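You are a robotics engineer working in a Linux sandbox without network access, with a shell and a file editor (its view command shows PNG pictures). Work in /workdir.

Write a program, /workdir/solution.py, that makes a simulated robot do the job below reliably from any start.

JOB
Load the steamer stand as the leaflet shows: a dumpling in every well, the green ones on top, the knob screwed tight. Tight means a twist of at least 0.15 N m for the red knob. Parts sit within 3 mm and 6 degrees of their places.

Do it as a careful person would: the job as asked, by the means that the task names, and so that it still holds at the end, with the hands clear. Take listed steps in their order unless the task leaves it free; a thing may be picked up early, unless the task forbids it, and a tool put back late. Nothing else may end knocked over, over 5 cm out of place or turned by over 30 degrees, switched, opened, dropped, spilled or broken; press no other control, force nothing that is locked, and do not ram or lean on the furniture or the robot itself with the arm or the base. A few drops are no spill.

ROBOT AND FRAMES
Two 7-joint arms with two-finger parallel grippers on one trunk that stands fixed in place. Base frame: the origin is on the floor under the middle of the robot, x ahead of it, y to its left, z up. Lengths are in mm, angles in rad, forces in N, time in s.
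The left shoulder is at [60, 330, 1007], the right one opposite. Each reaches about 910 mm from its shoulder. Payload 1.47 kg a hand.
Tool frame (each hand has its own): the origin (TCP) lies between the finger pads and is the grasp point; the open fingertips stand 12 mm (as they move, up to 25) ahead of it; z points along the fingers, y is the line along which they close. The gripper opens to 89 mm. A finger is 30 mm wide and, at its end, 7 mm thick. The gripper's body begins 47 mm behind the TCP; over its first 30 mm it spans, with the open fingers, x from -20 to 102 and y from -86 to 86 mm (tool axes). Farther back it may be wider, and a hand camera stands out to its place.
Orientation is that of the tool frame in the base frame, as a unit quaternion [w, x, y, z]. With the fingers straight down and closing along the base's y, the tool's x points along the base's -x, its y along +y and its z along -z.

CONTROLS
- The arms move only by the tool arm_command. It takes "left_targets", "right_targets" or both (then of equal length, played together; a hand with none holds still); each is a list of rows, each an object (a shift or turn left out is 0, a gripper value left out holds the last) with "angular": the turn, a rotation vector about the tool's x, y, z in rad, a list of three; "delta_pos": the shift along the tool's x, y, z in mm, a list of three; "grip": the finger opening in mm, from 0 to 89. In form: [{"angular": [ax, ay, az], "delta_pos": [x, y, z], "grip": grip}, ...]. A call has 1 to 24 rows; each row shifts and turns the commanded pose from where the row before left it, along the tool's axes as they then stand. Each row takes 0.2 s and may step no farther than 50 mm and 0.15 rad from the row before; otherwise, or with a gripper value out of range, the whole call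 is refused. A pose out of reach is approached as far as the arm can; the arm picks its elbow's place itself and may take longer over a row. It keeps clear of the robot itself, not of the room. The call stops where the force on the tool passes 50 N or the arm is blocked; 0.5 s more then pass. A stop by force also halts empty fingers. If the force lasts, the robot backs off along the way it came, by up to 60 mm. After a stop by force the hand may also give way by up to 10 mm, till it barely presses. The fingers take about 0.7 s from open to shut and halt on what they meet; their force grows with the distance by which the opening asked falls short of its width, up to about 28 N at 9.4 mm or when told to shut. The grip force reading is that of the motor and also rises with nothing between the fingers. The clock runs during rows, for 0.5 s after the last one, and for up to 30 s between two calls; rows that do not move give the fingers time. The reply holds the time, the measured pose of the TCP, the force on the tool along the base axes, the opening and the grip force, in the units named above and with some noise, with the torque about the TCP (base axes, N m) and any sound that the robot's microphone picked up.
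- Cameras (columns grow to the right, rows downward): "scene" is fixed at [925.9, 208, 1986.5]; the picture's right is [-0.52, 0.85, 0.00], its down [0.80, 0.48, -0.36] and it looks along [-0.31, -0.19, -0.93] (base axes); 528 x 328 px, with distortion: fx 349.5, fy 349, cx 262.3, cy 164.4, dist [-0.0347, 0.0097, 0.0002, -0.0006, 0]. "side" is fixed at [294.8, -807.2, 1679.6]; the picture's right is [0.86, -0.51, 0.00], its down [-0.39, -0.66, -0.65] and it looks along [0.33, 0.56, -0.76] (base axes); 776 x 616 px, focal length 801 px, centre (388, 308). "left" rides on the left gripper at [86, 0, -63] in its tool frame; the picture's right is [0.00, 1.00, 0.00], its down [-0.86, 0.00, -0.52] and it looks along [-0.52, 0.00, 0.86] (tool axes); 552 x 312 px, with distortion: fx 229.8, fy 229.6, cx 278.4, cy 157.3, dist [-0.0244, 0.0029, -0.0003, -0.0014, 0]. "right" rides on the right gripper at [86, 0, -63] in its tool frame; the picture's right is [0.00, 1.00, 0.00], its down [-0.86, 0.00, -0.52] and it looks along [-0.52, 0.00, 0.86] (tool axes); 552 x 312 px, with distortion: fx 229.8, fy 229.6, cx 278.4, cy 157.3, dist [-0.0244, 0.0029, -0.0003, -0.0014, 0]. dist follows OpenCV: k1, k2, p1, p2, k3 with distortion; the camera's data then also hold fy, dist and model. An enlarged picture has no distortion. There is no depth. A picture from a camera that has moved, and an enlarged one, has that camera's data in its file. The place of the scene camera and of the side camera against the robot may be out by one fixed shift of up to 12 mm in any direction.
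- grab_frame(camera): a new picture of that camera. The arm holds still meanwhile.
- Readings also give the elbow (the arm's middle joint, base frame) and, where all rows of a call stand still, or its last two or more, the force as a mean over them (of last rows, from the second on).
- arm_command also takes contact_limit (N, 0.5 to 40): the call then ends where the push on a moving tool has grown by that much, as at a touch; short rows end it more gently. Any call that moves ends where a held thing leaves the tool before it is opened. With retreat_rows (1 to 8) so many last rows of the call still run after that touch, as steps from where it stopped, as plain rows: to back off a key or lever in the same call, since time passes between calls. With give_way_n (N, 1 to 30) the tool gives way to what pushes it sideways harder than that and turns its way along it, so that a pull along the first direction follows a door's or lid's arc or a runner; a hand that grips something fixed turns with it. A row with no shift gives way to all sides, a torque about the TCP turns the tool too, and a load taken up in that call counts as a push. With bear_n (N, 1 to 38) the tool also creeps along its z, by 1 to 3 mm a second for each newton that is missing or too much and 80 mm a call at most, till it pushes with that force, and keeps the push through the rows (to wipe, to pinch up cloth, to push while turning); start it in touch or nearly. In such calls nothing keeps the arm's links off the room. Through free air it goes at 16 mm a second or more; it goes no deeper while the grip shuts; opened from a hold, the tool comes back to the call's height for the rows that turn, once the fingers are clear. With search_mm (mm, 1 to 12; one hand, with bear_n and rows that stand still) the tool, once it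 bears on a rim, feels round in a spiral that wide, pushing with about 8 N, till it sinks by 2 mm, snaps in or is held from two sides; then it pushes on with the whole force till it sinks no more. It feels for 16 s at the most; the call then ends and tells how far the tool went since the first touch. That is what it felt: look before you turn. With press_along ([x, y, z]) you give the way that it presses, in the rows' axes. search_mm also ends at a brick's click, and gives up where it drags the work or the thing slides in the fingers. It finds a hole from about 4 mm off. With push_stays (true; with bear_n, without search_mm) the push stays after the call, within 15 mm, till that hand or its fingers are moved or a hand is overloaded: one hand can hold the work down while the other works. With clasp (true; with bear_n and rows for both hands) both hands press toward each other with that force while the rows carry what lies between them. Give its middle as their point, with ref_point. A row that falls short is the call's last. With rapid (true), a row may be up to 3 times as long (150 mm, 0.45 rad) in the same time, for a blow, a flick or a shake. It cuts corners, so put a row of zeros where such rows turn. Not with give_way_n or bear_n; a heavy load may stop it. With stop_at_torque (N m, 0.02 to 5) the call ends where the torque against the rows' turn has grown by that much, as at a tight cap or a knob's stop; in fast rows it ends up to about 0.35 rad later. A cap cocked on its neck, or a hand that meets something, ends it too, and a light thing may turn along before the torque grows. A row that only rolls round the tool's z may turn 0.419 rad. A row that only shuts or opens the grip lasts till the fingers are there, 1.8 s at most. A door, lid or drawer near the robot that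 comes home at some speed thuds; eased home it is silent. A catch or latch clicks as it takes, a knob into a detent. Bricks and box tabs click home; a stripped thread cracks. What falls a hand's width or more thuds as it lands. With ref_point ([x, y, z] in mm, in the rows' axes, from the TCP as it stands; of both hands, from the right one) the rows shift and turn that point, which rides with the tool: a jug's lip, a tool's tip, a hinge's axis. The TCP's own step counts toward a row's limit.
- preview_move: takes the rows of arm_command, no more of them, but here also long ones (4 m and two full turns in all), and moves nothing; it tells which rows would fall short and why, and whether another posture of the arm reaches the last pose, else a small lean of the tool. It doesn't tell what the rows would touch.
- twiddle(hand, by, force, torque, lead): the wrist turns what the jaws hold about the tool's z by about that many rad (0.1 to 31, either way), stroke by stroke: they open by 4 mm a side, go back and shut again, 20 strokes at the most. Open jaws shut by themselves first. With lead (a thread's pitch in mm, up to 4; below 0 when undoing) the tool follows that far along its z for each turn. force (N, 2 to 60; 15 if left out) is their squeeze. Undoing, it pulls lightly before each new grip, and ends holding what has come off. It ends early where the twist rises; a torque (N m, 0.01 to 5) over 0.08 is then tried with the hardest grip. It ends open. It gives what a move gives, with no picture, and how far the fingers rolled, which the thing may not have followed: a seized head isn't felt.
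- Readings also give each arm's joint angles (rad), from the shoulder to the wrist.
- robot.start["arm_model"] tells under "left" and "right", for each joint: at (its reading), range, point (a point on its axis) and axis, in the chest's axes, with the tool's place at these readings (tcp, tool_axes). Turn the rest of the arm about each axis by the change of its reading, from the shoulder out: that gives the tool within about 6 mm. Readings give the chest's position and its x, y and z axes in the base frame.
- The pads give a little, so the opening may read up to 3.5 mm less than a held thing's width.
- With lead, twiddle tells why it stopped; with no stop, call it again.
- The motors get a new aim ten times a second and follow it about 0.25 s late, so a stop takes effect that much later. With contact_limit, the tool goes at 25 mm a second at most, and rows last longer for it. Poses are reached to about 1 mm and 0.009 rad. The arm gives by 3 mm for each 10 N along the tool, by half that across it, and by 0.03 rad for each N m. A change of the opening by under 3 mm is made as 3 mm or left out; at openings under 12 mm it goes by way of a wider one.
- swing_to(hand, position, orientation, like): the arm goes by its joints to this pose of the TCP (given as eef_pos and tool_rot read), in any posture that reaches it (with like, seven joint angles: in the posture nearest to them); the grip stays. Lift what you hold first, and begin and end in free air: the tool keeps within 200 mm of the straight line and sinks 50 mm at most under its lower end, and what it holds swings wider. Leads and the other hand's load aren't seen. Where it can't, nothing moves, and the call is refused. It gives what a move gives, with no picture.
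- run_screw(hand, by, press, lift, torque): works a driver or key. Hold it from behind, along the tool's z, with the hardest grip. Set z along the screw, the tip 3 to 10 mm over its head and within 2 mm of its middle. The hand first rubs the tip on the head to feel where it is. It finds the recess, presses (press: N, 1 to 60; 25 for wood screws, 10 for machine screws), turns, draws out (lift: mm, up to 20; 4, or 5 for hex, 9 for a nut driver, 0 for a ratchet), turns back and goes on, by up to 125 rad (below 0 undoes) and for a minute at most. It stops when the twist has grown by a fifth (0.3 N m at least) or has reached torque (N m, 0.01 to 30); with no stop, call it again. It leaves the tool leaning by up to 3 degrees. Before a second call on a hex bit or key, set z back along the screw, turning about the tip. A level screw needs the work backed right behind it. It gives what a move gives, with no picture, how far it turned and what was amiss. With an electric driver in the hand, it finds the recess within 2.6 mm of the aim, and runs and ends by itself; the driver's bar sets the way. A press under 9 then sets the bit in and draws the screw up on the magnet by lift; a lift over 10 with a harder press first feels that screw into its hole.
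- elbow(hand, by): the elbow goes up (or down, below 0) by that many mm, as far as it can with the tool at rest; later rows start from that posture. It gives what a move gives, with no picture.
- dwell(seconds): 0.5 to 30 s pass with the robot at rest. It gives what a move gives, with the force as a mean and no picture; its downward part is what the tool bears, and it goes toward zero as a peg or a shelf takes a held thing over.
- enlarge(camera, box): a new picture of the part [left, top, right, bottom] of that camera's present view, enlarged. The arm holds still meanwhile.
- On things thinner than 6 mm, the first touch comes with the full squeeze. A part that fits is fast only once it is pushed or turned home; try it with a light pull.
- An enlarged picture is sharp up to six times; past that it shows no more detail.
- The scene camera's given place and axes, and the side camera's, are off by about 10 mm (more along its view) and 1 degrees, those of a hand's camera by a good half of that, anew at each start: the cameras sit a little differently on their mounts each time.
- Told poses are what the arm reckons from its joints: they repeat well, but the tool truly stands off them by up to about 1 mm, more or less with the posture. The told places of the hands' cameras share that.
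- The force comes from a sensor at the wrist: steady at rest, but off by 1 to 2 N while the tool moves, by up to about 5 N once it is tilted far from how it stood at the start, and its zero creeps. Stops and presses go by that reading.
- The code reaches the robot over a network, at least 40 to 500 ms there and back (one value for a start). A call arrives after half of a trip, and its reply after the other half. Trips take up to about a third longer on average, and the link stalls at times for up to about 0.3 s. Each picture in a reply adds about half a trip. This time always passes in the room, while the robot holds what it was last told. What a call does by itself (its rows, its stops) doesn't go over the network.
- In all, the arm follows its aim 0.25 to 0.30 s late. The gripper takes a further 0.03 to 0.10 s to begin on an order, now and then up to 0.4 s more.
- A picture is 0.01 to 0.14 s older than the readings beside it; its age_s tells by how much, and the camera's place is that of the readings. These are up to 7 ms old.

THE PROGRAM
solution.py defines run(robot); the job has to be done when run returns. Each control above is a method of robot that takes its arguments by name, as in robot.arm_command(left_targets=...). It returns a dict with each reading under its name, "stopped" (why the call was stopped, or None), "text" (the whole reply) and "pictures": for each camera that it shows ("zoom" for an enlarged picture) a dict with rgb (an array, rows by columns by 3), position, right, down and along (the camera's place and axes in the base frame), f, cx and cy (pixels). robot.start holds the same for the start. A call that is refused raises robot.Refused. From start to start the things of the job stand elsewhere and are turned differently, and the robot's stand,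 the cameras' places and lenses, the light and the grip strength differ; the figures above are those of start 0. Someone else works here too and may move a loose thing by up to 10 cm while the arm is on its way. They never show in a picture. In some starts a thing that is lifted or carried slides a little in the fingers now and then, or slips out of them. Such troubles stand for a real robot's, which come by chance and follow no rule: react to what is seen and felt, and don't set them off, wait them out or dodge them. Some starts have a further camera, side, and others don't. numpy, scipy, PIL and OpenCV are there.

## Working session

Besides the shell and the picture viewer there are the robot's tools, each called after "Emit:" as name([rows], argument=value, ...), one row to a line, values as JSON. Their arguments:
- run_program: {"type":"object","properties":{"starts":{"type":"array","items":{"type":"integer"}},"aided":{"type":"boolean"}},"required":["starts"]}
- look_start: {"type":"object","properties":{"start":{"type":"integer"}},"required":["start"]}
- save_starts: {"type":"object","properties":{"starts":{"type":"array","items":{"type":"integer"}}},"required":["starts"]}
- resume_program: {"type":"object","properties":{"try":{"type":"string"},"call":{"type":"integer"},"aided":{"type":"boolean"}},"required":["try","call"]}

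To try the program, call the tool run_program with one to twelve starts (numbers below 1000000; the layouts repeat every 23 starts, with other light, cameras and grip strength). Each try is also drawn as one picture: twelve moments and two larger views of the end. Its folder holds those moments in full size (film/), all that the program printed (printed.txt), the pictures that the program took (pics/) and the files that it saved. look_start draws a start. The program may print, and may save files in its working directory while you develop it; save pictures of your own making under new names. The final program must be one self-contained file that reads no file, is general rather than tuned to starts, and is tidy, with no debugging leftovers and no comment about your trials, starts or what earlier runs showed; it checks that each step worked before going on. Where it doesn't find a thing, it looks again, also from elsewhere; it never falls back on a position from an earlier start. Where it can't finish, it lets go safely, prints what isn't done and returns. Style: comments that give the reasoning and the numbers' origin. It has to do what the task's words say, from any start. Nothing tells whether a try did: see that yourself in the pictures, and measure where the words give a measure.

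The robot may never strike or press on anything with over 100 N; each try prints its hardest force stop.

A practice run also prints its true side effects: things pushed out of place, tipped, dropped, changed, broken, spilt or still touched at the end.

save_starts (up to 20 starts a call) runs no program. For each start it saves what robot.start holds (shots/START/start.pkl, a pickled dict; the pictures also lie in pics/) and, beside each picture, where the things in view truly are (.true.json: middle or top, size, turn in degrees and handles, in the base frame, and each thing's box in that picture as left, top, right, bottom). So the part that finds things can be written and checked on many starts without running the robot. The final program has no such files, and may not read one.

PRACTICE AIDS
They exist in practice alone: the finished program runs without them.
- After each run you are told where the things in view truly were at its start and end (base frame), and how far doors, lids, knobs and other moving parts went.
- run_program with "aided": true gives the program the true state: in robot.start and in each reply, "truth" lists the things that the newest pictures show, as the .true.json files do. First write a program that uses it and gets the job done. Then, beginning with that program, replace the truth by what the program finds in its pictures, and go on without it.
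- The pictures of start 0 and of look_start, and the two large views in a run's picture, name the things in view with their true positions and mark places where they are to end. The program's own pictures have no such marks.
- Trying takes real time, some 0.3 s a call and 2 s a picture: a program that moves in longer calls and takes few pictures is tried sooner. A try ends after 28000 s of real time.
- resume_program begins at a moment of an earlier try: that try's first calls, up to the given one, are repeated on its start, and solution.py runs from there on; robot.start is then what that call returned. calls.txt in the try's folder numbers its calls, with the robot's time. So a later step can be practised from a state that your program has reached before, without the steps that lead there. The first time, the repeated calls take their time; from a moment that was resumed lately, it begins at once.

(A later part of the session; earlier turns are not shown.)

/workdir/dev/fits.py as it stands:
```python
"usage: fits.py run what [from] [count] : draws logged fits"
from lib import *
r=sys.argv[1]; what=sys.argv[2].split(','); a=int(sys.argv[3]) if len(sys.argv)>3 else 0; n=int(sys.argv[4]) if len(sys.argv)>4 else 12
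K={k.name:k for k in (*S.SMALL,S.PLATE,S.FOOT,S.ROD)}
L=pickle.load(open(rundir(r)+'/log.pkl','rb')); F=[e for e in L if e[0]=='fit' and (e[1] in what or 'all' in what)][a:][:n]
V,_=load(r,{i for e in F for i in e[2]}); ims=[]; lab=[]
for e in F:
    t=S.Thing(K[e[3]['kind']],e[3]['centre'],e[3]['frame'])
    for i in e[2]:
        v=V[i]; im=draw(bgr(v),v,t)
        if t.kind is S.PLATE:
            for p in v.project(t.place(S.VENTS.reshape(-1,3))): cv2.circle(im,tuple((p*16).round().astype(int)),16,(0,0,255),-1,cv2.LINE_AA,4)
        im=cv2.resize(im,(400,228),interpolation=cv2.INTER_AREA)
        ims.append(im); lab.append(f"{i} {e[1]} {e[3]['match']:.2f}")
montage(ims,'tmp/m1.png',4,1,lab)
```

Emit:
run_program(starts=[11,17,20], aided=true)

```text
start 11: the program ran to its end; ended at 3530 s after 2078 calls; force stops 0; side effects: none; picture: runs/022_start11/film.png
truly, at the start (base frame, mm): steamer stand middle [628.0, -10.0, 853.0], turned -90.0 degrees; short spacer middle [547.0, -129.0, 780.0], turned 6.0 degrees; steamer plate middle [603.0, 514.0, 777.0], turned 151.0 degrees; wheat dumpling middle [680.0, -201.0, 783.0], turned 73.0 degrees; wheat dumpling middle [609.0, -341.0, 783.0], turned 71.0 degrees; wheat dumpling middle [537.0, -201.0, 783.0], turned 104.0 degrees; wheat dumpling middle [676.0, -268.0, 783.0], turned 137.0 degrees; long spacer middle [498.0, -135.0, 788.0], turned 162.0 degrees; steamer plate middle [566.0, 302.0, 777.0], turned -70.0 degrees; wheat dumpling middle [512.0, -443.0, 783.0], turned 116.0 degrees; wheat dumpling middle [540.0, -270.0, 783.0], turned -154.0 degrees; wheat dumpling middle [614.0, -178.0, 783.0], turned -142.0 degrees; wheat dumpling middle [516.0, -24.0, 783.0], turned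 31.0 degrees; long spacer middle [725.0, -72.0, 788.0], turned 142.0 degrees; steamer plate middle [650.0, 154.0, 777.0], turned -50.0 degrees; spinach dumpling middle [536.0, -336.0, 783.0], turned -81.0 degrees
truly, at the end (base frame, mm): steamer stand middle [626.0, -11.0, 853.0], turned -90.0 degrees; short spacer middle [528.0, -160.0, 780.0], turned 8.0 degrees; steamer plate middle [603.0, 514.0, 777.0], turned 151.0 degrees; wheat dumpling middle [595.0, 20.0, 821.0], turned 74.0 degrees; wheat dumpling middle [595.0, -39.0, 867.0], turned 128.0 degrees; wheat dumpling middle [657.0, 18.0, 867.0], turned -3.0 degrees; wheat dumpling middle [596.0, -42.0, 821.0], turned 156.0 degrees; long spacer middle [626.0, -11.0, 830.0], turned 158.0 degrees; steamer plate middle [626.0, -11.0, 857.0], turned -93.0 degrees; wheat dumpling middle [655.0, -43.0, 867.0], turned 159.0 degrees; wheat dumpling middle [655.0, 19.0, 821.0], turned 141.0 degrees; wheat dumpling middle [517.0, 104.0, 783.0], turned -118.0 degrees; wheat dumpling middle [657.0, -42.0, 821.0], turned 138.0 degrees; long spacer middle [725.0, -72.0, 788.0], turned 142.0 degrees; steamer plate middle [626.0, -11.0, 811.0], turned -90.0 degrees; spinach dumpling middle [536.0, -336.0, 783.0], turned -81.0 degrees
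 (np.float64(0.57), 87, -54, np.float64(766.2)), (np.float64(0.56), 35, 35, np.float64(768.7)), (np.float64(0.59), 131, -161, np.float64(767.5))]
  inspect wheat dumpling [538.3  111.01 784.48] tilt 131 -161 match 0.59 0.82 <[-1.7   0.01 -2.52] 71 -95.0>
12 wheat dumpling right [538. 111. 784.] tilt 131 pitch 120 [ 0.   0.  17.5] ('aside', array([525., 110., 789.]), 71) mark -5.6 clock 3251.4 plan 28.4
  hover [-2.75 -2.6  -0.  ] 0.42 <[-4.45 -2.59 -2.52] 71 -95.0>
Step 12: a wheat dumpling is not where it was.
survey [624.78 -11.61 775.  ] [('wheat dumpling', [0.83]), ('green dumpling', [0.91, 0.9, 0.87, 0.8]), ('short spacer', [0.92]), ('long spacer', [0.91]), ('knob', [0.98]), ('plate', [70.0])]
     poses 0.11 [(np.float64(0.53), 37, 32, np.float64(768.0)), (np.float64(0.54), 22, 108, np.float64(770.0)), (np.float64(0.58), 131, -160, np.float64(767.2)), (np.float64(0.58), 53, 13, np.float64(766.6))]
  inspect wheat dumpling [541.1  110.51 786.53] tilt 53 13 match 0.58 0.76 <[ 1.1  -0.49 -0.47] 71 -95.0>
12 wheat dumpling left [541. 111. 787.] tilt 53 pitch -28 [ 5.   0.  24.5] ('aside', array([525., 110., 787.]), 28) mark -2.6 clock 3375.4 plan 21.2
  hover [-2.11  0.45 -0.  ] 0.4 <[-1.   -0.05 -0.48] 71 -95.0>
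Step 12: a wheat dumpling is not where it was.
survey [624.34 -11.6  775.  ] [('wheat dumpling', [0.81]), ('green dumpling', [0.9, 0.91, 0.8, 0.87]), ('short spacer', [0.92]), ('long spacer', [0.91]), ('knob', [0.98]), ('plate', [70.0])]
     poses 0.17 [(np.float64(0.58), 73, 16, np.float64(766.0)), (np.float64(0.56), 68, 26, np.float64(766.1)), (np.float64(0.52), 65, 5, np.float64(766.2)), (np.float64(0.49), 47, 132, np.float64(767.5))]
  inspect wheat dumpling [541.05 110.43 785.68] tilt 73 16 match 0.58 0.82 <[ 1.05 -0.57 -1.32] 71 -95.0>
12 wheat dumpling left [541. 110. 786.] tilt 73 pitch -44 [ 5.   0.  24.5] ('aside', array([525., 110., 787.]), 28) mark -3.2 clock 3498.7 plan 24.3
  hover [-1.31  0.37 -0.01] 0.45 <[-0.26 -0.19 -1.32] 71 -95.0>
  grip 33.5 3.1 err [-0.24  0.72 -0.81]
  held [ 8.1   0.06 20.09] moved [-1.17  0.06  0.85] turn [-0.21 -0.71 -0.2 ] 0.46 33.5 <[ 0.05 -0.02 -2.56] 25 -130.0>
  lowered [-0.78  0.54  0.45] [-0.6  0.2 -0.5]
Traceback (most recent call last):
  File "solution.py", line 1735, in run
    Job(robot).work()
    ~~~~~~~~~~~~~~~^^
  File "solution.py", line 1701, in work
    raise Failure(f"the {LEAFLET[step].name} could not be put on")
<run_path>.Failure: the wheat dumpling could not be put on
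real 3757

start 17: the program ran to its end; ended at 444 s after 294 calls; force stops 0; side effects: st spacer3 is still touched; picture: runs/022_start17/film.png
truly, at the start (base frame, mm): steamer stand middle [628.0, -10.0, 853.0], turned -90.0 degrees; short spacer middle [502.0, 121.0, 780.0], turned -7.0 degrees; steamer plate middle [596.0, 511.0, 777.0], turned 146.0 degrees; wheat dumpling middle [672.0, -182.0, 783.0], turned 93.0 degrees; wheat dumpling middle [636.0, -466.0, 783.0], turned -177.0 degrees; wheat dumpling middle [537.0, -201.0, 783.0], turned 104.0 degrees; wheat dumpling middle [676.0, -268.0, 783.0], turned 137.0 degrees; long spacer middle [580.0, -143.0, 788.0], turned 27.0 degrees; steamer plate middle [566.0, 302.0, 777.0], turned -70.0 degrees; wheat dumpling middle [597.0, -336.0, 783.0], turned -93.0 degrees; wheat dumpling middle [540.0, -270.0, 783.0], turned -154.0 degrees; wheat dumpling middle [679.0, -337.0, 783.0], turned -145.0 degrees; wheat dumpling middle [609.0, -196.0, 783.0], turned -101.0 degrees; long spacer middle [653.0, -120.0, 788.0], turned -90.0 degrees; steamer plate middle [650.0, 154.0, 777.0], turned -50.0 degrees; spinach dumpling middle [536.0, -336.0, 783.0], turned -81.0 degrees
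truly, at the end (base frame, mm): steamer stand middle [628.0, -10.0, 853.0], turned -90.0 degrees; short spacer middle [502.0, 121.0, 780.0], turned -7.0 degrees; steamer plate middle [596.0, 511.0, 777.0], turned 146.0 degrees; wheat dumpling middle [672.0, -182.0, 783.0], turned 93.0 degrees; wheat dumpling middle [636.0, -466.0, 783.0], turned -177.0 degrees; wheat dumpling middle [537.0, -201.0, 783.0], turned 104.0 degrees; wheat dumpling middle [676.0, -268.0, 783.0], turned 137.0 degrees; long spacer middle [580.0, -143.0, 788.0], turned 27.0 degrees; steamer plate middle [566.0, 302.0, 777.0], turned -70.0 degrees; wheat dumpling middle [597.0, -336.0, 783.0], turned -93.0 degrees; wheat dumpling middle [540.0, -270.0, 783.0], turned -154.0 degrees; wheat dumpling middle [679.0, -337.0, 783.0], turned -145.0 degrees; wheat dumpling middle [609.0, -196.0, 783.0], turned -101.0 degrees; long spacer middle [653.0, -120.0, 788.0], turned -90.0 degrees; steamer plate middle [650.0, 154.0, 777.0], turned -50.0 degrees; spinach dumpling middle [536.0, -336.0, 783.0], turned -81.0 degrees
calib left [ 5.13 -1.81 -4.59] [-0.24 -0.18  0.42] 141 148 [ 86.01  -0.5  -63.27]
calib right [0.77 2.79 6.36] [ 0.35 -0.58 -0.13] 123 131 [ 85.93  -0.16 -63.52]
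survey [626.05  -9.74 775.  ] [('wheat dumpling', [0.97, 0.94, 0.93, 0.91, 0.91, 0.91, 0.89, 0.81]), ('green dumpling', [0.88, 0.85, 0.82, 0.78]), ('short spacer', [0.94, 0.88]), ('long spacer', [0.93, 0.92]), ('knob', [0.79]), ('plate', [66.0, 78.0, 64.0])]
1 short spacer right [536. -13. 780.] tilt 0 pitch 40 [ 5.  0. 25.] final mark -2.1 clock 96.0 plan 1.7
  hover [ 0.59  1.49 -0.07] 0.95 
  grip 19.6 22.9 err [3.6  0.33 0.41]
  rim [0. 0. 0.] 0.0 <[ -1.95   0.26 -78.  ] 0 -90.0>
Step 1: the stand is not where it was.
  rim [0. 0. 0.] 0.0 <[  0.93  -0.05 -78.  ] 0 -90.0>
Step 1: the stand is not where it was.
  rim [0. 0. 0.] 0.0 <[  1.01  -0.05 -78.  ] 0 -90.0>
Step 1: the stand is not where it was.
  rim [0. 0. 0.] 0.0 <[  1.07   0.12 -78.  ] 0 -90.0>
Step 1: the stand is not where it was.
  rim [0. 0. 0.] 0.0 <[  0.97  -0.06 -78.  ] 0 -90.0>
Step 1: the stand is not where it was.
  rim [0. 0. 0.] 0.0 <[  1.11  -0.03 -78.  ] 0 -90.0>
Step 1: the stand is not where it was.
  rim [0. 0. 0.] 0.0 <[  1.06  -0.02 -78.  ] 0 -90.0>
Step 1: the stand is not where it was.
  rim [0. 0. 0.] 0.0 <[  0.94  -0.03 -78.  ] 0 -90.0>
Step 1: the stand is not where it was.
  rim [0. 0. 0.] 0.0 <[  0.97   0.08 -78.  ] 0 -90.0>
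Step 1: the stand is not where it was.
  rim [0. 0. 0.] 0.0 <[  0.92   0.02 -78.  ] 0 -90.0>
Step 1: the stand is not where it was.
  rim [0. 0. 0.] 0.0 <[  0.93   0.05 -78.  ] 0 -90.0>
Step 1: the stand is not where it was.
  rim [0. 0. 0.] 0.0 <[  0.9    0.02 -78.  ] 0 -90.0>
Step 1: the stand is not where it was.
Traceback (most recent call last):
  File "solution.py", line 1735, in run
    Job(robot).work()
    ~~~~~~~~~~~~~~~^^
  File "solution.py", line 1701, in work
    raise Failure(f"the {LEAFLET[step].name} could not be put on")
<run_path>.Failure: the short spacer could not be put on
real 677

start 20: the program ran to its end; ended at 493 s after 312 calls; force stops 0; side effects: st spacer0 is still touched; picture: runs/022_start20/film.png
truly, at the start (base frame, mm): steamer stand middle [578.0, 90.0, 853.0], turned -90.0 degrees; short spacer middle [479.0, 33.0, 780.0], turned -136.0 degrees; steamer plate middle [652.0, 599.0, 777.0], turned -172.0 degrees; wheat dumpling middle [630.0, -101.0, 783.0], turned 73.0 degrees; wheat dumpling middle [456.0, -367.0, 783.0], turned -70.0 degrees; wheat dumpling middle [456.0, 106.0, 783.0], turned 79.0 degrees; wheat dumpling middle [626.0, -168.0, 783.0], turned 137.0 degrees; long spacer middle [578.0, -44.0, 788.0], turned -67.0 degrees; steamer plate middle [516.0, 402.0, 777.0], turned -70.0 degrees; wheat dumpling middle [582.0, -249.0, 783.0], turned -164.0 degrees; wheat dumpling middle [486.0, -208.0, 783.0], turned 113.0 degrees; wheat dumpling middle [652.0, -251.0, 783.0], turned 25.0 degrees; wheat dumpling middle [449.0, 210.0, 783.0], turned 81.0 degrees; long spacer middle [471.0, 161.0, 788.0], turned 158.0 degrees; steamer plate middle [600.0, 254.0, 777.0], turned -50.0 degrees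; spinach dumpling middle [466.0, -285.0, 783.0], turned 121.0 degrees
truly, at the end (base frame, mm): steamer stand middle [578.0, 90.0, 853.0], turned -90.0 degrees; short spacer middle [562.0, 79.0, 1008.0], turned 22.0 degrees; steamer plate middle [652.0, 599.0, 777.0], turned -172.0 degrees; wheat dumpling middle [630.0, -101.0, 783.0], turned 73.0 degrees; wheat dumpling middle [456.0, -367.0, 783.0], turned -70.0 degrees; wheat dumpling middle [456.0, 106.0, 783.0], turned 79.0 degrees; wheat dumpling middle [626.0, -168.0, 783.0], turned 137.0 degrees; long spacer middle [578.0, -44.0, 788.0], turned -67.0 degrees; steamer plate middle [516.0, 402.0, 777.0], turned -70.0 degrees; wheat dumpling middle [582.0, -249.0, 783.0], turned -164.0 degrees; wheat dumpling middle [486.0, -208.0, 783.0], turned 113.0 degrees; wheat dumpling middle [652.0, -251.0, 783.0], turned 25.0 degrees; wheat dumpling middle [449.0, 210.0, 783.0], turned 81.0 degrees; long spacer middle [471.0, 161.0, 788.0], turned 158.0 degrees; steamer plate middle [600.0, 254.0, 777.0], turned -50.0 degrees; spinach dumpling middle [466.0, -285.0, 783.0], turned 121.0 degrees
calib left [-0.5  -5.15 -4.57] [-0.33 -0.22 -0.48] 147 152 [ 86.63  -0.56 -63.27]
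calib right [2.93 0.73 3.05] [-0.44 -0.64  0.4 ] 121 134 [ 85.96  -0.07 -63.18]
survey [575.47  89.89 775.  ] [('wheat dumpling', [0.98, 0.97, 0.97, 0.96, 0.95, 0.94, 0.93, 0.88, 0.47]), ('green dumpling', [0.9, 0.9, 0.89, 0.77]), ('short spacer', [0.92, 0.84]), ('long spacer', [0.92, 0.92]), ('knob', [0.97]), ('plate', [66.0, 66.0, 78.0])]
1 short spacer left [476.  33. 780.] tilt 0 pitch 40 [ 5.  0. 25.] final mark -2.1 clock 68.9 plan 4.6
  hover [ 2.94 -0.88  0.03] 1.0 <[ 0.11 -0.77  0.03] 0 -136.0>
  grip 19.4 27.9 err [-0.17  1.05 -1.7 ]
  rim [0. 0. 0.] 0.0 <[ -2.53  -0.11 -78.  ] 0 -90.0>
Step 1: the stand is not where it was.
  rim [0. 0. 0.] 0.0 <[ -2.83  -0.31 -78.  ] 0 -90.0>
Step 1: the stand is not where it was.
  rim [0. 0. 0.] 0.0 <[ -2.85  -0.18 -78.  ] 0 -90.0>
Step 1: the stand is not where it was.
  rim [0. 0. 0.] 0.0 <[ -2.91  -0.2  -78.  ] 0 -90.0>
Step 1: the stand is not where it was.
  rim [0. 0. 0.] 0.0 <[ -2.93  -0.17 -78.  ] 0 -90.0>
Step 1: the stand is not where it was.
  rim [0. 0. 0.] 0.0 <[ -2.9   -0.27 -78.  ] 0 -90.0>
Step 1: the stand is not where it was.
  rim [0. 0. 0.] 0.0 <[ -2.85  -0.21 -78.  ] 0 -90.0>
Step 1: the stand is not where it was.
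  rim [0. 0. 0.] 0.0 <[ -2.85  -0.28 -78.  ] 0 -90.0>
Step 1: the stand is not where it was.
  rim [0. 0. 0.] 0.0 <[ -2.74  -0.23 -78.  ] 0 -90.0>
Step 1: the stand is not where it was.
  rim [0. 0. 0.] 0.0 <[ -2.82  -0.17 -78.  ] 0 -90.0>
Step 1: the stand is not where it was.
  rim [0. 0. 0.] 0.0 <[ -2.93  -0.25 -78.  ] 0 -90.0>
Step 1: the stand is not where it was.
  rim [0. 0. 0.] 0.0 <[ -2.9   -0.29 -78.  ] 0 -90.0>
Step 1: the stand is not where it was.
Traceback (most recent call last):
  File "solution.py", line 1735, in run
    Job(robot).work()
    ~~~~~~~~~~~~~~~^^
  File "solution.py", line 1701, in work
    raise Failure(f"the {LEAFLET[step].name} could not be put on")
<run_path>.Failure: the short spacer could not be put on
real 725
```

```bash
cd /workdir && python3 dev/fits.py 022_start20 rim 0 2; cp tmp/m1.png tmp/m2.png; grep -v '^     poses' runs/022_start11/printed.txt | cut -c1-170 | grep -v '^  \(grip\|held\|well\|lowered\|rod\|down\)' | head -130; python3 dev/fits.py 022_start11 inspect 0 12
```

```text
calib left [ -1.99   3.89 -11.14] [-0.35 -0.44 -0.42] 143 152 [ 86.91  -0.27 -63.42]
calib right [ 5.99  2.7  -5.43] [ 0.43 -0.19 -0.16] 145 153 [ 86.1   -0.26 -63.49]
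survey [626.47 -10.83 775.  ] [('wheat dumpling', [1.0, 0.96, 0.95, 0.95, 0.94, 0.92, 0.9, 0.82, 0.48]), ('green dumpling', [0.91, 0.9, 0.87, 0.8]), ('short spacer', [0.9
1 short spacer right [523. -83. 780.] tilt 0 pitch 40 [ 5.  0. 25.] final mark -2.1 clock 125.9 plan 2.9
  hover [ 1.55  0.33 -0.04] 0.99 
   !! right stopped in row 5 (right hand): the held thing left the tool; the commanded pose is now the measured one [] [517.5 -73.7 997.9] [-0.2 -0.3  0.3]
Step 1: a part slipped out of the fingers.
survey [626.5  -10.83 775.  ] [('wheat dumpling', [1.0, 0.96, 0.95, 0.94, 0.95, 0.9, 0.92, 0.82, 0.48]), ('green dumpling', [0.91, 0.87, 0.9, 0.8]), ('short spacer', [0.9
1 short spacer right [ 545. -130.  780.] tilt 0 pitch 34 [ 0.  0. 25.] final mark -2.1 clock 241.4 plan 3.3
  hover [ 1.56  0.27 -0.03] 0.99 <[-0.05 -0.4  -0.03] 0 6.0>
Step 1: the fingers missed the short spacer.
  inspect short spacer [524.92 -81.88 780.01] tilt 0 0 match 0.98 0.83 
1 short spacer right [525. -82. 780.] tilt 0 pitch 40 [ 5.  0. 25.] final mark -2.1 clock 287.2 plan 18.5
  hover [ 0.29 -0.04 -0.05] 0.99 
  rim [2.56 0.04 0.  ] 1.0 <[  1.05  -0.78 -78.  ] 0 -90.0>
   !! right stopped in row 9 (right hand): the force on the tool changed by as much as was asked; the commanded pose now l [] [619.3   0.1 966.1] [-0.2 -0.2 -0.2]
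  enter [0. 0.] True [  0.08  -0.51 -10.87] [-0.2 -0.2 -0.3]
  seated [-0.09 -0.17 -0.34] 0.88 tilt 0.0 yaw 45.0 <[ -0.06  -0.18 -61.34] 0 -90.0>
2 plate right [651. 154. 776.] tilt 1 pitch 0 [ 0.  72.  24.6] final mark -0.5 clock 337.3 plan 0.0
  hover [-0.7  -0.21  1.41] 24 <[ 0.3  -0.26  0.63] 0 -50.0>
  rim [ 0.02 -1.7  -0.03] 0.99 <[  0.05  -1.7  -78.03] 0 -90.0>
  enter [0. 0.] True [ -0.    -0.66 -10.64] [-0.1 -0.4 -1.3]
  seated [ 0.55 -0.37  0.04] 18 tilt 0.4 yaw 45.1 <[ 0.22 -0.8   0.54] 0 -90.0>
3 wheat dumpling right [517. -24. 783.] tilt 0 pitch -10 [-5.   0.  24.5] final mark -1.9 clock 383.4 plan 1.1
  hover [-1.96 -0.03 -0.01] 0.8 <[-0.75 -0.49  0.49] 0 31.0>
  placed [ 0.58 -0.65  0.  ] 0.87 <[-0.42 -0.28  0.49] 0 138.0>
4 wheat dumpling right [ 613. -178.  784.] tilt 0 pitch -10 [-5.   0.  24.5] final mark -1.9 clock 412.9 plan 1.3
  hover [ 0.92 -0.27 -0.02] 0.85 <[-0.48 -0.69  0.48] 0 -142.0>
   !! right stopped in row 1 (right hand): the held thing left the tool; the commanded pose is now the measured one [] [ 614.2 -178.3  813.5] [ 0.5 -0.3 -0.2]
Step 4: a part slipped out of the fingers.
survey [627.11 -10.99 775.  ] [('wheat dumpling', [1.0, 0.96, 0.95, 0.82, 0.94, 0.92, 0.82]), ('green dumpling', [0.91, 0.87, 0.9, 0.8]), ('short spacer', [0.92]), ('long
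4 wheat dumpling right [ 679. -202.  784.] tilt 0 pitch -10 [-5.   0.  24.5] final mark -1.9 clock 516.9 plan 1.0
  hover [ 0.98  0.34 -0.02] 0.84 <[-0.4  -0.38  0.48] 0 73.0>
   !! right stopped in row 2 (right hand): the held thing left the tool; the commanded pose is now the measured one [] [ 678.2 -201.5  909.1] [ 0.2 -0.2 -0.1]
Step 4: a part slipped out of the fingers.
survey [627.08 -10.93 775.  ] [('wheat dumpling', [1.0, 0.97, 0.95, 0.94, 0.92, 0.82, 0.82]), ('green dumpling', [0.91, 0.87, 0.9, 0.8]), ('short spacer', [0.92]), ('long
4 wheat dumpling left [ 536. -201.  783.] tilt 0 pitch -10 [-5.   0.  24.5] final mark -1.9 clock 585.0 plan 0.9
  hover [ 2.48  0.58 -0.02] 0.84 <[1.33 0.24 0.48] 0 104.0>
   !! left stopped in row 1 (left hand): the held thing left the tool; the commanded pose is now the measured one [] [ 538.5 -201.5  803.7] [ 0.1 -0.5  0.6]
Step 4: a part slipped out of the fingers.
survey [627.15 -10.85 775.  ] [('wheat dumpling', [0.97, 1.0, 0.95, 0.92, 0.82, 0.82, 0.94]), ('green dumpling', [0.9, 0.91, 0.87, 0.8]), ('short spacer', [0.92]), ('long
4 wheat dumpling right [ 675. -268.  783.] tilt 0 pitch -10 [-5.   0.  24.5] final mark -1.9 clock 729.6 plan 1.6
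  hover [ 0.56  0.79 -0.01] 0.88 <[-0.63  0.57  0.49] 0 137.0>
   !! right stopped in row 1 (right hand): the held thing left the tool; the commanded pose is now the measured one [] [ 676.9 -268.4  813.9] [-0.1 -0.2 -0.5]
Step 4: a part slipped out of the fingers.
survey [627.04 -11.   775.  ] [('wheat dumpling', [1.0, 0.94, 0.97, 0.92, 0.92, 0.82, 0.82, 0.43]), ('green dumpling', [0.91, 0.9, 0.87, 0.8]), ('short spacer', [0.92]), 
4 wheat dumpling right [ 539. -270.  783.] tilt 0 pitch -10 [-5.   0.  24.5] final mark -2.0 clock 839.5 plan 1.5
  hover [ 0.61  0.37 -0.02] 0.85 <[-0.68  0.11  0.48] 0 -154.0>
   !! right stopped in row 1 (right hand): the held thing left the tool; the commanded pose is now the measured one [] [ 539.5 -270.1  813. ] [-0.2 -0.1 -0.9]
Step 4: a part slipped out of the fingers.
survey [627.09 -10.83 775.  ] [('wheat dumpling', [1.0, 0.97, 0.94, 0.92, 0.92, 0.82, 0.94]), ('green dumpling', [0.91, 0.9, 0.87, 0.8]), ('short spacer', [0.92, 0.59]), 
4 wheat dumpling right [ 607. -341.  784.] tilt 0 pitch -10 [-5.   0.  24.5] final mark -1.9 clock 947.2 plan 0.7
  hover [ 0.96  0.07 -0.01] 0.9 <[-0.75  0.07  0.49] 0 71.0>
Step 4: the fingers missed the wheat dumpling.
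4 wheat dumpling right [ 511. -443.  783.] tilt 0 pitch -10 [-5.   0.  24.5] final mark -1.9 clock 970.6 plan 0.7
  hover [ 0.61  0.59 -0.01] 0.94 <[-0.88  0.45  0.49] 0 116.0>
   !! right stopped in row 1 (right hand): the held thing left the tool; the commanded pose is now the measured one [] [ 511.  -443.7  812.6] [-0.3 -0.7 -0.5]
Step 4: a part slipped out of the fingers.
survey [627.01 -10.91 775.  ] [('wheat dumpling', [0.99, 0.97, 0.94, 0.94, 0.92, 0.92, 0.82]), ('green dumpling', [0.91, 0.9, 0.87, 0.8]), ('short spacer', [0.92]), ('lon
4 wheat dumpling right [ 538. -201.  783.] tilt 0 pitch -10 [-5.   0.  24.5] final mark -2.0 clock 1071.5 plan 1.1
  hover [-1.67 -1.7  -0.02] 0.6 <[-0.34 -0.46  0.46] 0 105.0>
Step 4: the fingers missed the wheat dumpling.
  inspect wheat dumpling [ 613.78 -178.1   783.46] tilt 0 0 match 0.65 0.91 <[-0.22 -0.1   0.46] 1 -141.0>
4 wheat dumpling right [ 614. -178.  783.] tilt 0 pitch -10 [-5.   0.  24.5] final mark -1.9 clock 1117.3 plan 19.2
  hover [-0.2  -0.09 -0.02] 0.66 <[-0.42 -0.19  0.44] 1 -141.0>
Step 4: the fingers missed the wheat dumpling.
  inspect wheat dumpling [ 657.73 -213.54  783.51] tilt 0 0 match 0.75 0.92 <[-0.27  0.46  0.51] 0 75.0>
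4 wheat dumpling right [ 658. -214.  784.] tilt 0 pitch -10 [-5.   0.  24.5] final mark -1.9 clock 1153.2 plan 11.8
  hover [-0.29  0.31 -0.02] 0.82 <[-0.56  0.77  0.5 ] 0 75.0>
   !! right stopped in row 1 (right hand): the held thing left the tool; the commanded pose is now the measured one [] [ 656.2 -213.8  803.5] [-0.3 -0.4  0. ]
Step 4: a part slipped out of the fingers.
survey [627.12 -10.84 775.  ] [('wheat dumpling', [0.99, 0.94, 0.92, 0.94, 0.92, 0.97, 0.82]), ('green dumpling', [0.91, 0.8, 0.87, 0.9]), ('short spacer', [0.92]), ('lon
4 wheat dumpling right [ 657. -213.  783.] tilt 0 pitch -10 [-5.   0.  24.5] final mark -2.0 clock 1255.7 plan 1.2
  hover [-1.66 -0.61 -0.03] 0.68 <[-0.22  0.16  0.47] 0 76.0>
   !! right stopped in row 1 (right hand): the held thing left the tool; the commanded pose is now the measured one [] [ 655.8 -214.3  812.2] [-0.2 -0.4 -0.7]
Step 4: a part slipped out of the fingers.
survey [627.31 -10.75 775.  ] [('wheat dumpling', [0.94, 0.99, 0.92, 0.94, 0.92, 0.84, 0.82, 0.61]), ('green dumpling', [0.91, 0.9, 0.87, 0.8]), ('short spacer', [0.92]),
  inspect wheat dumpling [ 653.73 -216.07  783.49] tilt 0 0 match 0.65 0.89 <[-0.27 -0.07  0.49] 0 74.0>
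4 wheat dumpling right [ 654. -216.  783.] tilt 0 pitch -10 [-5.   0.  24.5] final mark -1.9 clock 1401.5 plan 30.3
  hover [-1.02  0.25 -0.03] 0.68 <[-1.29  0.18  0.46] 0 74.0>
  placed [-0.68  1.4   0.  ] 0.59 <[-0.7   0.37  0.37] 0 74.0>
  inspect wheat dumpling [ 677.98 -266.37  783.46] tilt 0 0 match 0.62 0.87 <[-0.02  0.63  0.46] 1 139.0>
5 wheat dumpling right [ 678. -266.  783.] tilt 0 pitch -10 [-5.   0.  24.5] final mark -1.9 clock 1448.9 plan 12.8
  hover [-0.92 -0.11 -0.02] 0.72 <[-0.94  0.51  0.44] 1 139.0>
  placed [-0.76  0.59  0.  ] 0.62 <[-1.23  0.56  0.5 ] 1 157.0>
  inspect wheat dumpling [ 540.13 -269.81  783.49] tilt 0 0 match 0.68 0.97 <[0.13 0.19 0.49] 0 -154.0>
6 wheat dumpling left [ 540. -270.  783.] tilt 0 pitch -36 [-10.    0.   24.5] final mark -5.2 clock 1393.4 plan 17.6
  hover [ 1.27 -0.67 -0.  ] 0.74 <[ 1.4  -0.48  0.49] 0 -154.0>
  placed [-2.04 -0.33 -0.01] 0.68 <[0.27 0.59 0.46] 0 140.0>
7 long spacer left [ 497. -135.  788.] tilt 0 pitch 28 [ 0.  0. 25.] final mark -1.4 clock 1542.9 plan 0.6
  hover [ 2.49  0.55 -0.02] 0.99 <[ 1.04  0.16 -0.02] 0 162.0>
  rim [0.93 1.56 0.02] 1.0 <[0.79 0.45 0.52] 0 -90.0>
  enter [0. 0.] True [  0.12   0.47 -13.38] [3.  0.  1.1]
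  seated [-0.94  0.62 -0.69] 0.86 tilt 0.0 yaw 45.2 <[ 1.56  1.66 -1.19] 0 158.0>
8 plate left [567. 302. 777.] tilt 0 pitch 0 [ 0.  72.  24.6] final mark -0.1 clock 1587.3 plan 0.0
  hover [-0.35  0.51  0.49] 24 <[0.53 0.83 0.58] 0 -70.0>
  rim [-2.01 -0.51  0.07] 0.83 <[1.04 0.17 0.57] 0 -90.0>
   !! left stopped in row 8 (left hand): the force on the tool changed by as much as was asked; the commanded pose now li [] [624.4  60.  962.7] [-0.1  0.2  0.2]
   !! left stopped in row 7 (left hand): the force on the tool changed by as much as was asked; the commanded pose now li [] [624.8  60.  961.3] [-0.6  0.6 -1.2]
  enter [0. 0.] False [-0.41 -0.87 -5.61] [-0.6  0.6 -1.2]
   !! left stopped in row 12 (left hand): the force on the tool changed by as much as was asked; the commanded pose now l [] [626.   60.3 960.9] [-1.2 -0.5 -1.4]
   !! left stopped in row 6 (left hand): the force on the tool changed by as much as was asked; the commanded pose now li [] [626.5  60.7 959.7] [-1.9  0.1 -1.5]
  enter [1.8 0. ] False [ 1.29 -0.17 -7.21] [-1.9  0.1 -1.5]
  enter [0.  1.8] True [  0.39   0.83 -10.21] [-0.5 -0.8 -1.2]
  seated [0.43 0.56 0.39] 18 tilt 0.1 yaw 44.6 <[0.29 0.87 0.39] 0 -91.0>
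  inspect wheat dumpling [ 513.33 -439.76  783.49] tilt 0 0 match 0.79 0.93 <[-0.67  1.24  0.49] 0 115.0>
9 wheat dumpling right [ 513. -440.  783.] tilt 0 pitch 0 [ 5.   0.  24.5] final mark -1.0 clock 1670.8 plan 18.9
  hover [-0.22 -0.41 -0.02] 0.87 <[-0.89  0.83  0.47] 0 115.0>
  placed [ 1.52 -1.16 -0.03] 0.83 <[-0.87 -0.08  0.27] 0 161.0>
  inspect wheat dumpling [ 613.46 -178.53  783.48] tilt 0 0 match 0.6 0.88 <[-0.54  0.47  0.48] 1 -141.0>
10 wheat dumpling right [ 613. -179.  783.] tilt 0 pitch 0 [-5.   0.  24.5] final mark -1.5 clock 1719.5 plan 15.9
  hover [ 0.34  0.5  -0.01] 0.47 <[-0.19  0.97  0.47] 1 -141.0>
  placed [ 2.11 -2.6  -0.01] 0.62 <[-0.12 -1.54  2.02] 1 -108.0>
Step 10: the wheat dumpling does not sit in the middle of its well.
  inspect wheat dumpling [598.15  21.46 863.99] tilt 75 100 match 0.59 0.91 <[ 0.15  2.46 -3.01] 1 -108.0>
  inspect wheat dumpling [ 608.46 -341.26  783.48] tilt 0 0 match 0.89 0.99 <[-0.54  0.74  0.48] 0 71.0>
10 wheat dumpling right [ 608. -341.  783.] tilt 0 pitch 0 [-5.   0.  24.5] final mark -1.5 clock 1807.5 plan 44.0
  hover [ 0.02  0.04 -0.01] 0.93 <[-0.51  0.78  0.47] 0 71.0>
   !! right stopped in row 1 (right hand): the held thing left the tool; the commanded pose is now the measured one [] [ 611.4 -344.2  802.6] [-0.2 -0.6 -0.2]
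Step 10: a part slipped out of the fingers.
survey [626.49 -10.87 775.  ] [('wheat dumpling', [0.92, 0.94, 1.0]), ('green dumpling', [0.91, 0.9, 0.87, 0.8]), ('short spacer', [0.92]), ('long spacer', [0.91]), ('kno
10 wheat dumpling right [ 608. -341.  783.] tilt 0 pitch 0 [-5.   0.  24.5] final mark -1.5 clock 1907.9 plan 0.5
  hover [ 0.72 -0.89 -0.  ] 0.87 <[ 0.2  -0.11  0.46] 0 71.0>
   !! right stopped in row 1 (right hand): the held thing left the tool; the commanded pose is now the measured one [] [ 614.4 -342.4  801.6] [-0.2 -0.4 -0.1]
Step 10: a part slipped out of the fingers.
survey [625.68 -11.17 775.  ] [('wheat dumpling', [0.92, 1.0, 0.94]), ('green dumpling', [0.91, 0.87, 0.8, 0.9]), ('short spacer', [0.92]), ('long spacer', [0.91]), ('kno
10 wheat dumpling right [ 609. -342.  783.] tilt 0 pitch 0 [-5.   0.  24.5] final mark -1.4 clock 2019.5 plan 0.4
  hover [-0.33 -0.45 -0.01] 0.89 <[-0.13  0.45  0.46] 0 71.0>
  placed [ 0.56 -0.14 -0.02] 0.9 <[-1.05 -0.22 -0.02] 0 131.0>
  inspect wheat dumpling [ 536.23 -202.09  783.48] tilt 0 0 match 0.61 0.96 <[ 0.23 -0.09  0.48] 0 105.0>
```

View /workdir/tmp/m2.png

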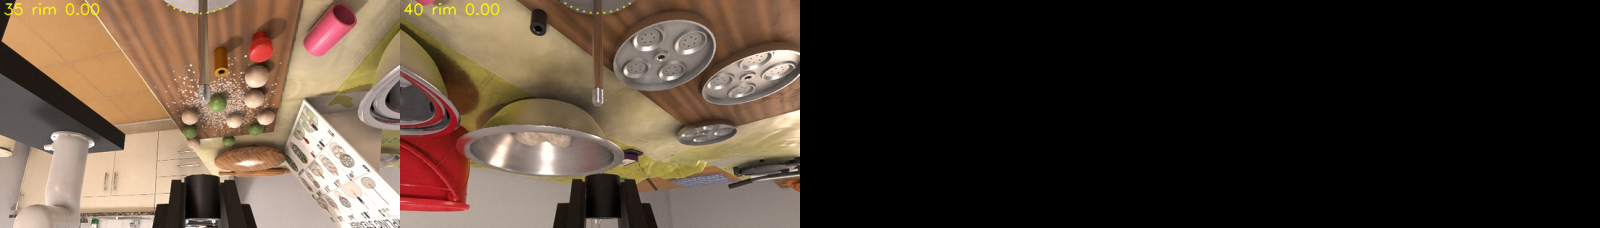

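View /workdir/tmp/m1.png

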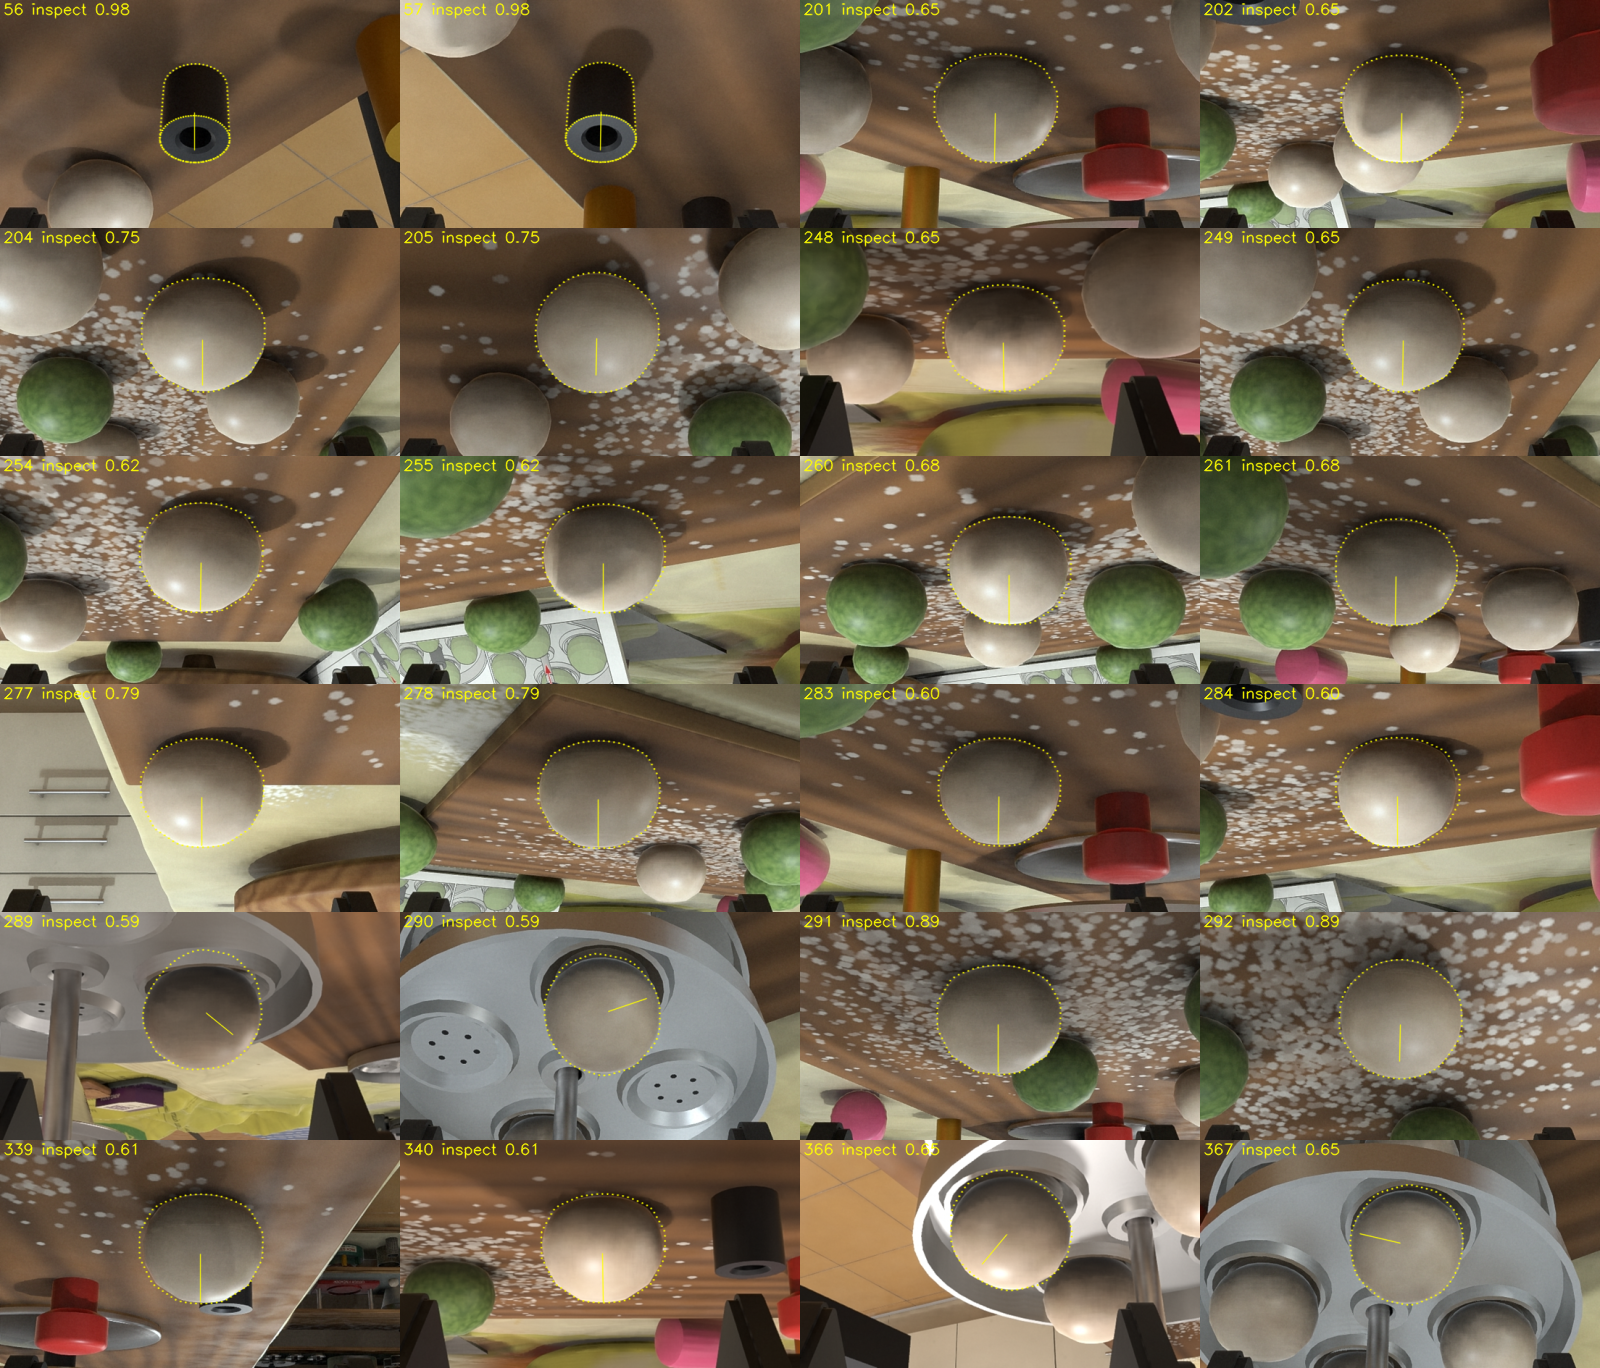

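```bash
cd /workdir && grep  '^  grip\|left the tool\|missed\|^[0-9]* wheat\|^[0-9]* short\|^  held' runs/022_start11/printed.txt | cut -c1-120 | sed 's/stopped in row/row/; s/(.*hand): the held thing left the tool.*/LEFT/; s/final.*//' | head -90; grep -h '^  grip 3' runs/018*/printed.txt runs/020*/printed.txt | cut -c1-18 | tr '\n' ' '
```

```text
1 short spacer right [523. -83. 780.] tilt 0 pitch 40 [ 5.  0. 25.] 
  grip 20.0 27.9 err [ 1.18  0.16 -0.13]
   !! right row 5 LEFT
1 short spacer right [ 545. -130.  780.] tilt 0 pitch 34 [ 0.  0. 25.] 
  grip 0.0 23.3 err [0.14 0.19 0.1 ]
Step 1: the fingers missed the short spacer.
1 short spacer right [525. -82. 780.] tilt 0 pitch 40 [ 5.  0. 25.] 
  grip 19.6 28.1 err [ 0.26  0.69 -1.33]
  held [ 3.05  0.09 24.51] moved [0.06 0.09 0.89] turn [-0.35  1.23  0.29] 0.98 19.6 <[-11.09  10.02 154.43] 0 -90.0>
  grip 6.4 27.6 err [-0.1 -0.9 -0.2]
  held [-0.15 69.11 28.59] moved [-0.95 -3.45  7.33] turn [ 6.34 -0.05  0.16] 24 6.0 <[ 0.21 -0.16 -0.17] 7 -91.0>
  held [-0.   69.09 29.05] moved [ 0.15 -0.02  0.47] turn [0.31 0.02 0.01] 24 6.0 <[-0.38  0.13  0.15] 1 -90.0>
3 wheat dumpling right [517. -24. 783.] tilt 0 pitch -10 [-5.   0.  24.5] 
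  grip 31.2 21.7 err [0.97 0.25 0.65]
  held [-4.33  0.07 20.61] moved [0.92 0.07 0.1 ] turn [-1.15  0.25 -0.2 ] 0.73 34.0 <[-0.35  0.54 -0.05] 0 136.0>
4 wheat dumpling right [ 613. -178.  784.] tilt 0 pitch -10 [-5.   0.  24.5] 
  grip 33.5 8.7 err [ 0.59 -0.04  0.37]
   !! right row 1 LEFT
4 wheat dumpling right [ 679. -202.  784.] tilt 0 pitch -10 [-5.   0.  24.5] 
  grip 34.4 3.4 err [-0.78 -0.46 -1.24]
   !! right row 2 LEFT
4 wheat dumpling left [ 536. -201.  783.] tilt 0 pitch -10 [-5.   0.  24.5] 
   !! left row 1 LEFT
4 wheat dumpling right [ 675. -268.  783.] tilt 0 pitch -10 [-5.   0.  24.5] 
  grip 31.2 21.6 err [ 1.6  -0.29  0.55]
   !! right row 1 LEFT
4 wheat dumpling right [ 539. -270.  783.] tilt 0 pitch -10 [-5.   0.  24.5] 
  grip 32.8 15.3 err [-0.1   0.27  0.37]
   !! right row 1 LEFT
4 wheat dumpling right [ 607. -341.  784.] tilt 0 pitch -10 [-5.   0.  24.5] 
  grip 38.0 0.0 err [ 0.19 -0.25  0.25]
Step 4: the fingers missed the wheat dumpling.
4 wheat dumpling right [ 511. -443.  783.] tilt 0 pitch -10 [-5.   0.  24.5] 
  grip 33.2 9.1 err [ 0.18 -0.37  0.36]
   !! right row 1 LEFT
4 wheat dumpling right [ 538. -201.  783.] tilt 0 pitch -10 [-5.   0.  24.5] 
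  grip 30.0 18.9 err [-0.98  0.6   0.69]
Step 4: the fingers missed the wheat dumpling.
4 wheat dumpling right [ 614. -178.  783.] tilt 0 pitch -10 [-5.   0.  24.5] 
  grip 30.0 18.9 err [-0.92 -0.02  0.8 ]
Step 4: the fingers missed the wheat dumpling.
4 wheat dumpling right [ 658. -214.  784.] tilt 0 pitch -10 [-5.   0.  24.5] 
   !! right row 1 LEFT
4 wheat dumpling right [ 657. -213.  783.] tilt 0 pitch -10 [-5.   0.  24.5] 
  grip 32.5 13.6 err [ 0.34 -0.08 -0.42]
   !! right row 1 LEFT
4 wheat dumpling right [ 654. -216.  783.] tilt 0 pitch -10 [-5.   0.  24.5] 
  grip 33.5 3.6 err [-0.29  0.4   0.39]
  held [-3.77 -0.01 21.21] moved [ 0.05 -0.01  0.73] turn [-0.12  0.32 -0.02] 0.74 33.2 <[-0.05  0.11 -0.65] 1 74.0>
5 wheat dumpling right [ 678. -266.  783.] tilt 0 pitch -10 [-5.   0.  24.5] 
  grip 30.4 19.0 err [-0.05  0.35  0.  ]
  held [-4.6  -0.15 21.25] moved [-0.22 -0.15  1.26] turn [-0.05  0.27 -0.01] 0.6 34.0 <[-0.8  -0.45 -1.63] 1 155.0>
6 wheat dumpling left [ 540. -270.  783.] tilt 0 pitch -36 [-10.    0.   24.5] 
  grip 34.0 2.7 err [-1.65  0.94 -3.85]
  held [-4.5  -0.14 18.57] moved [-0.87 -0.14 -0.13] turn [1.9  0.5  1.36] 0.82 34.0 <[ 0.41  1.05 -1.09] 1 144.0>
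  grip 18.4 27.8 err [-1.74  0.44 -2.55]
  held [-1.02  0.01 28.59] moved [-0.96  0.01  1.89] turn [-0.18  0.98  0.1 ] 0.89 18.4 <[ 2.5   1.72 -0.94] 1 158.0>
  grip 6.4 27.2 err [-0.51 -1.39 -0.59]
  held [-0.1  68.85 28.3 ] moved [-1.36 -1.84  7.15] turn [ 5.95 -0.03  0.03] 24 6.0 <[ 0.13  0.21 -0.54] 7 -91.0>
  held [ 0.12 68.81 29.01] moved [ 0.22 -0.04  0.7 ] turn [ 0.48 -0.72 -0.08] 24 6.0 <[ 0.28  1.18 -0.71] 1 -90.0>
9 wheat dumpling right [ 513. -440.  783.] tilt 0 pitch 0 [ 5.   0.  24.5] 
  grip 33.5 3.3 err [ 1.09 -0.23 -0.03]
  held [ 4.45  0.03 18.16] moved [-0.38  0.03  0.25] turn [-0.03  1.62  0.  ] 0.84 33.5 <[-0.32  0.18 -0.66] 0 161.0>
10 wheat dumpling right [ 613. -179.  783.] tilt 0 pitch 0 [-5.   0.  24.5] 
  grip 33.2 3.0 err [ 2.9  -0.94  1.27]
  held [-7.79 -0.13 20.92] moved [-1.08 -0.13  1.72] turn [0.81 1.37 0.  ] 0.75 33.2 <[-2.02  1.29 -1.95] 1 -110.0>
10 wheat dumpling right [ 608. -341.  783.] tilt 0 pitch 0 [-5.   0.  24.5] 
   !! right row 1 LEFT
10 wheat dumpling right [ 608. -341.  783.] tilt 0 pitch 0 [-5.   0.  24.5] 
   !! right row 1 LEFT
10 wheat dumpling right [ 609. -342.  783.] tilt 0 pitch 0 [-5.   0.  24.5] 
  grip 34.0 4.5 err [0.7  1.05 1.79]
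  held [-5.89  0.04 20.79] moved [-0.5   0.04  1.05] turn [ 0.68  0.71 -0.  ] 0.7 34.0 <[-0.51 -0.07 -0.64] 0 130.0>
11 wheat dumpling left [ 536. -202.  783.] tilt 0 pitch -10 [-5.   0.  24.5] 
  grip 30.8 19.5 err [-3.94  0.19 -1.22]
  held [-0.55 -0.16 20.1 ] moved [ 0.01 -0.16  0.67] turn [ 1.89 -0.33  0.33] 0.85 33.5 <[ 1.22  1.5  -1.29] 1 1.0>
12 wheat dumpling left [598.  21. 864.] tilt 75 pitch 40 [-10.    0.   24.5] ('aside', array([525.,  95., 787.]), 28) ma
  grip 32.8 8.7 err [-3.13 -0.28 -1.58]
   !! left row 1 LEFT
12 wheat dumpling right [593.  18. 864.] tilt 74 pitch 34 [-10.    0.   24.5] ('aside', array([525., 110., 787.]), 28) m
  grip 33.5 1.5 err [ 2.68 -1.21  0.27]
  held [-15.27   0.01  20.14] moved [-0.68  0.01  0.08] turn [-0.71  0.53  0.48] 0.43 33.2 <[-6.88 -1.14 -0.35] 49 -107.
   !! right row 2 LEFT
12 wheat dumpling left [538. 111. 784.] tilt 131 pitch 105 [ 0.   0.  17.5] ('aside', array([525., 110., 789.]), 71) mar
12 wheat dumpling left [538. 111. 784.] tilt 130 pitch 105 [ 0.   0.  17.5] ('aside', array([525., 110., 789.]), 71) mar
12 wheat dumpling left [541. 111. 786.] tilt 54 pitch -28 [ 5.   0.  24.5] ('aside', array([525., 110., 787.]), 28) mark
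12 wheat dumpling left [540. 110. 787.] tilt 40 pitch -20 [ 0.   0.  24.5] ('aside', array([525., 110., 784.]), 0) mark 
12 wheat dumpling left [541. 111. 786.] tilt 55 pitch -28 [ 5.   0.  24.5] ('aside', array([525., 110., 787.]), 28) mark
12 wheat dumpling left [538. 111. 784.] tilt 131 pitch 105 [ 0.   0.  17.5] ('aside', array([525., 110., 789.]), 71) mar
12 wheat dumpling left [538. 111. 784.] tilt 132 pitch 105 [ 0.   0.  17.5] ('aside', array([525., 110., 789.]), 71) mar
  grip 34.4 3.0 er   grip 34.4 3.1 er   grip 33.9 3.2 er   grip 33.9 2.6 er   grip 33.9 2.9 er   grip 34.4 3.1 er   grip 34.4 2.9 er   grip 34.3 2.6 er   grip 34.3 2.9 er   grip 34.3 3.3 er   grip 34.3 2.7 er   grip 34.3 1.9 er   grip 34.1 2.0 er   grip 34.1 2.6 er   grip 33.7 2.7 er 
```

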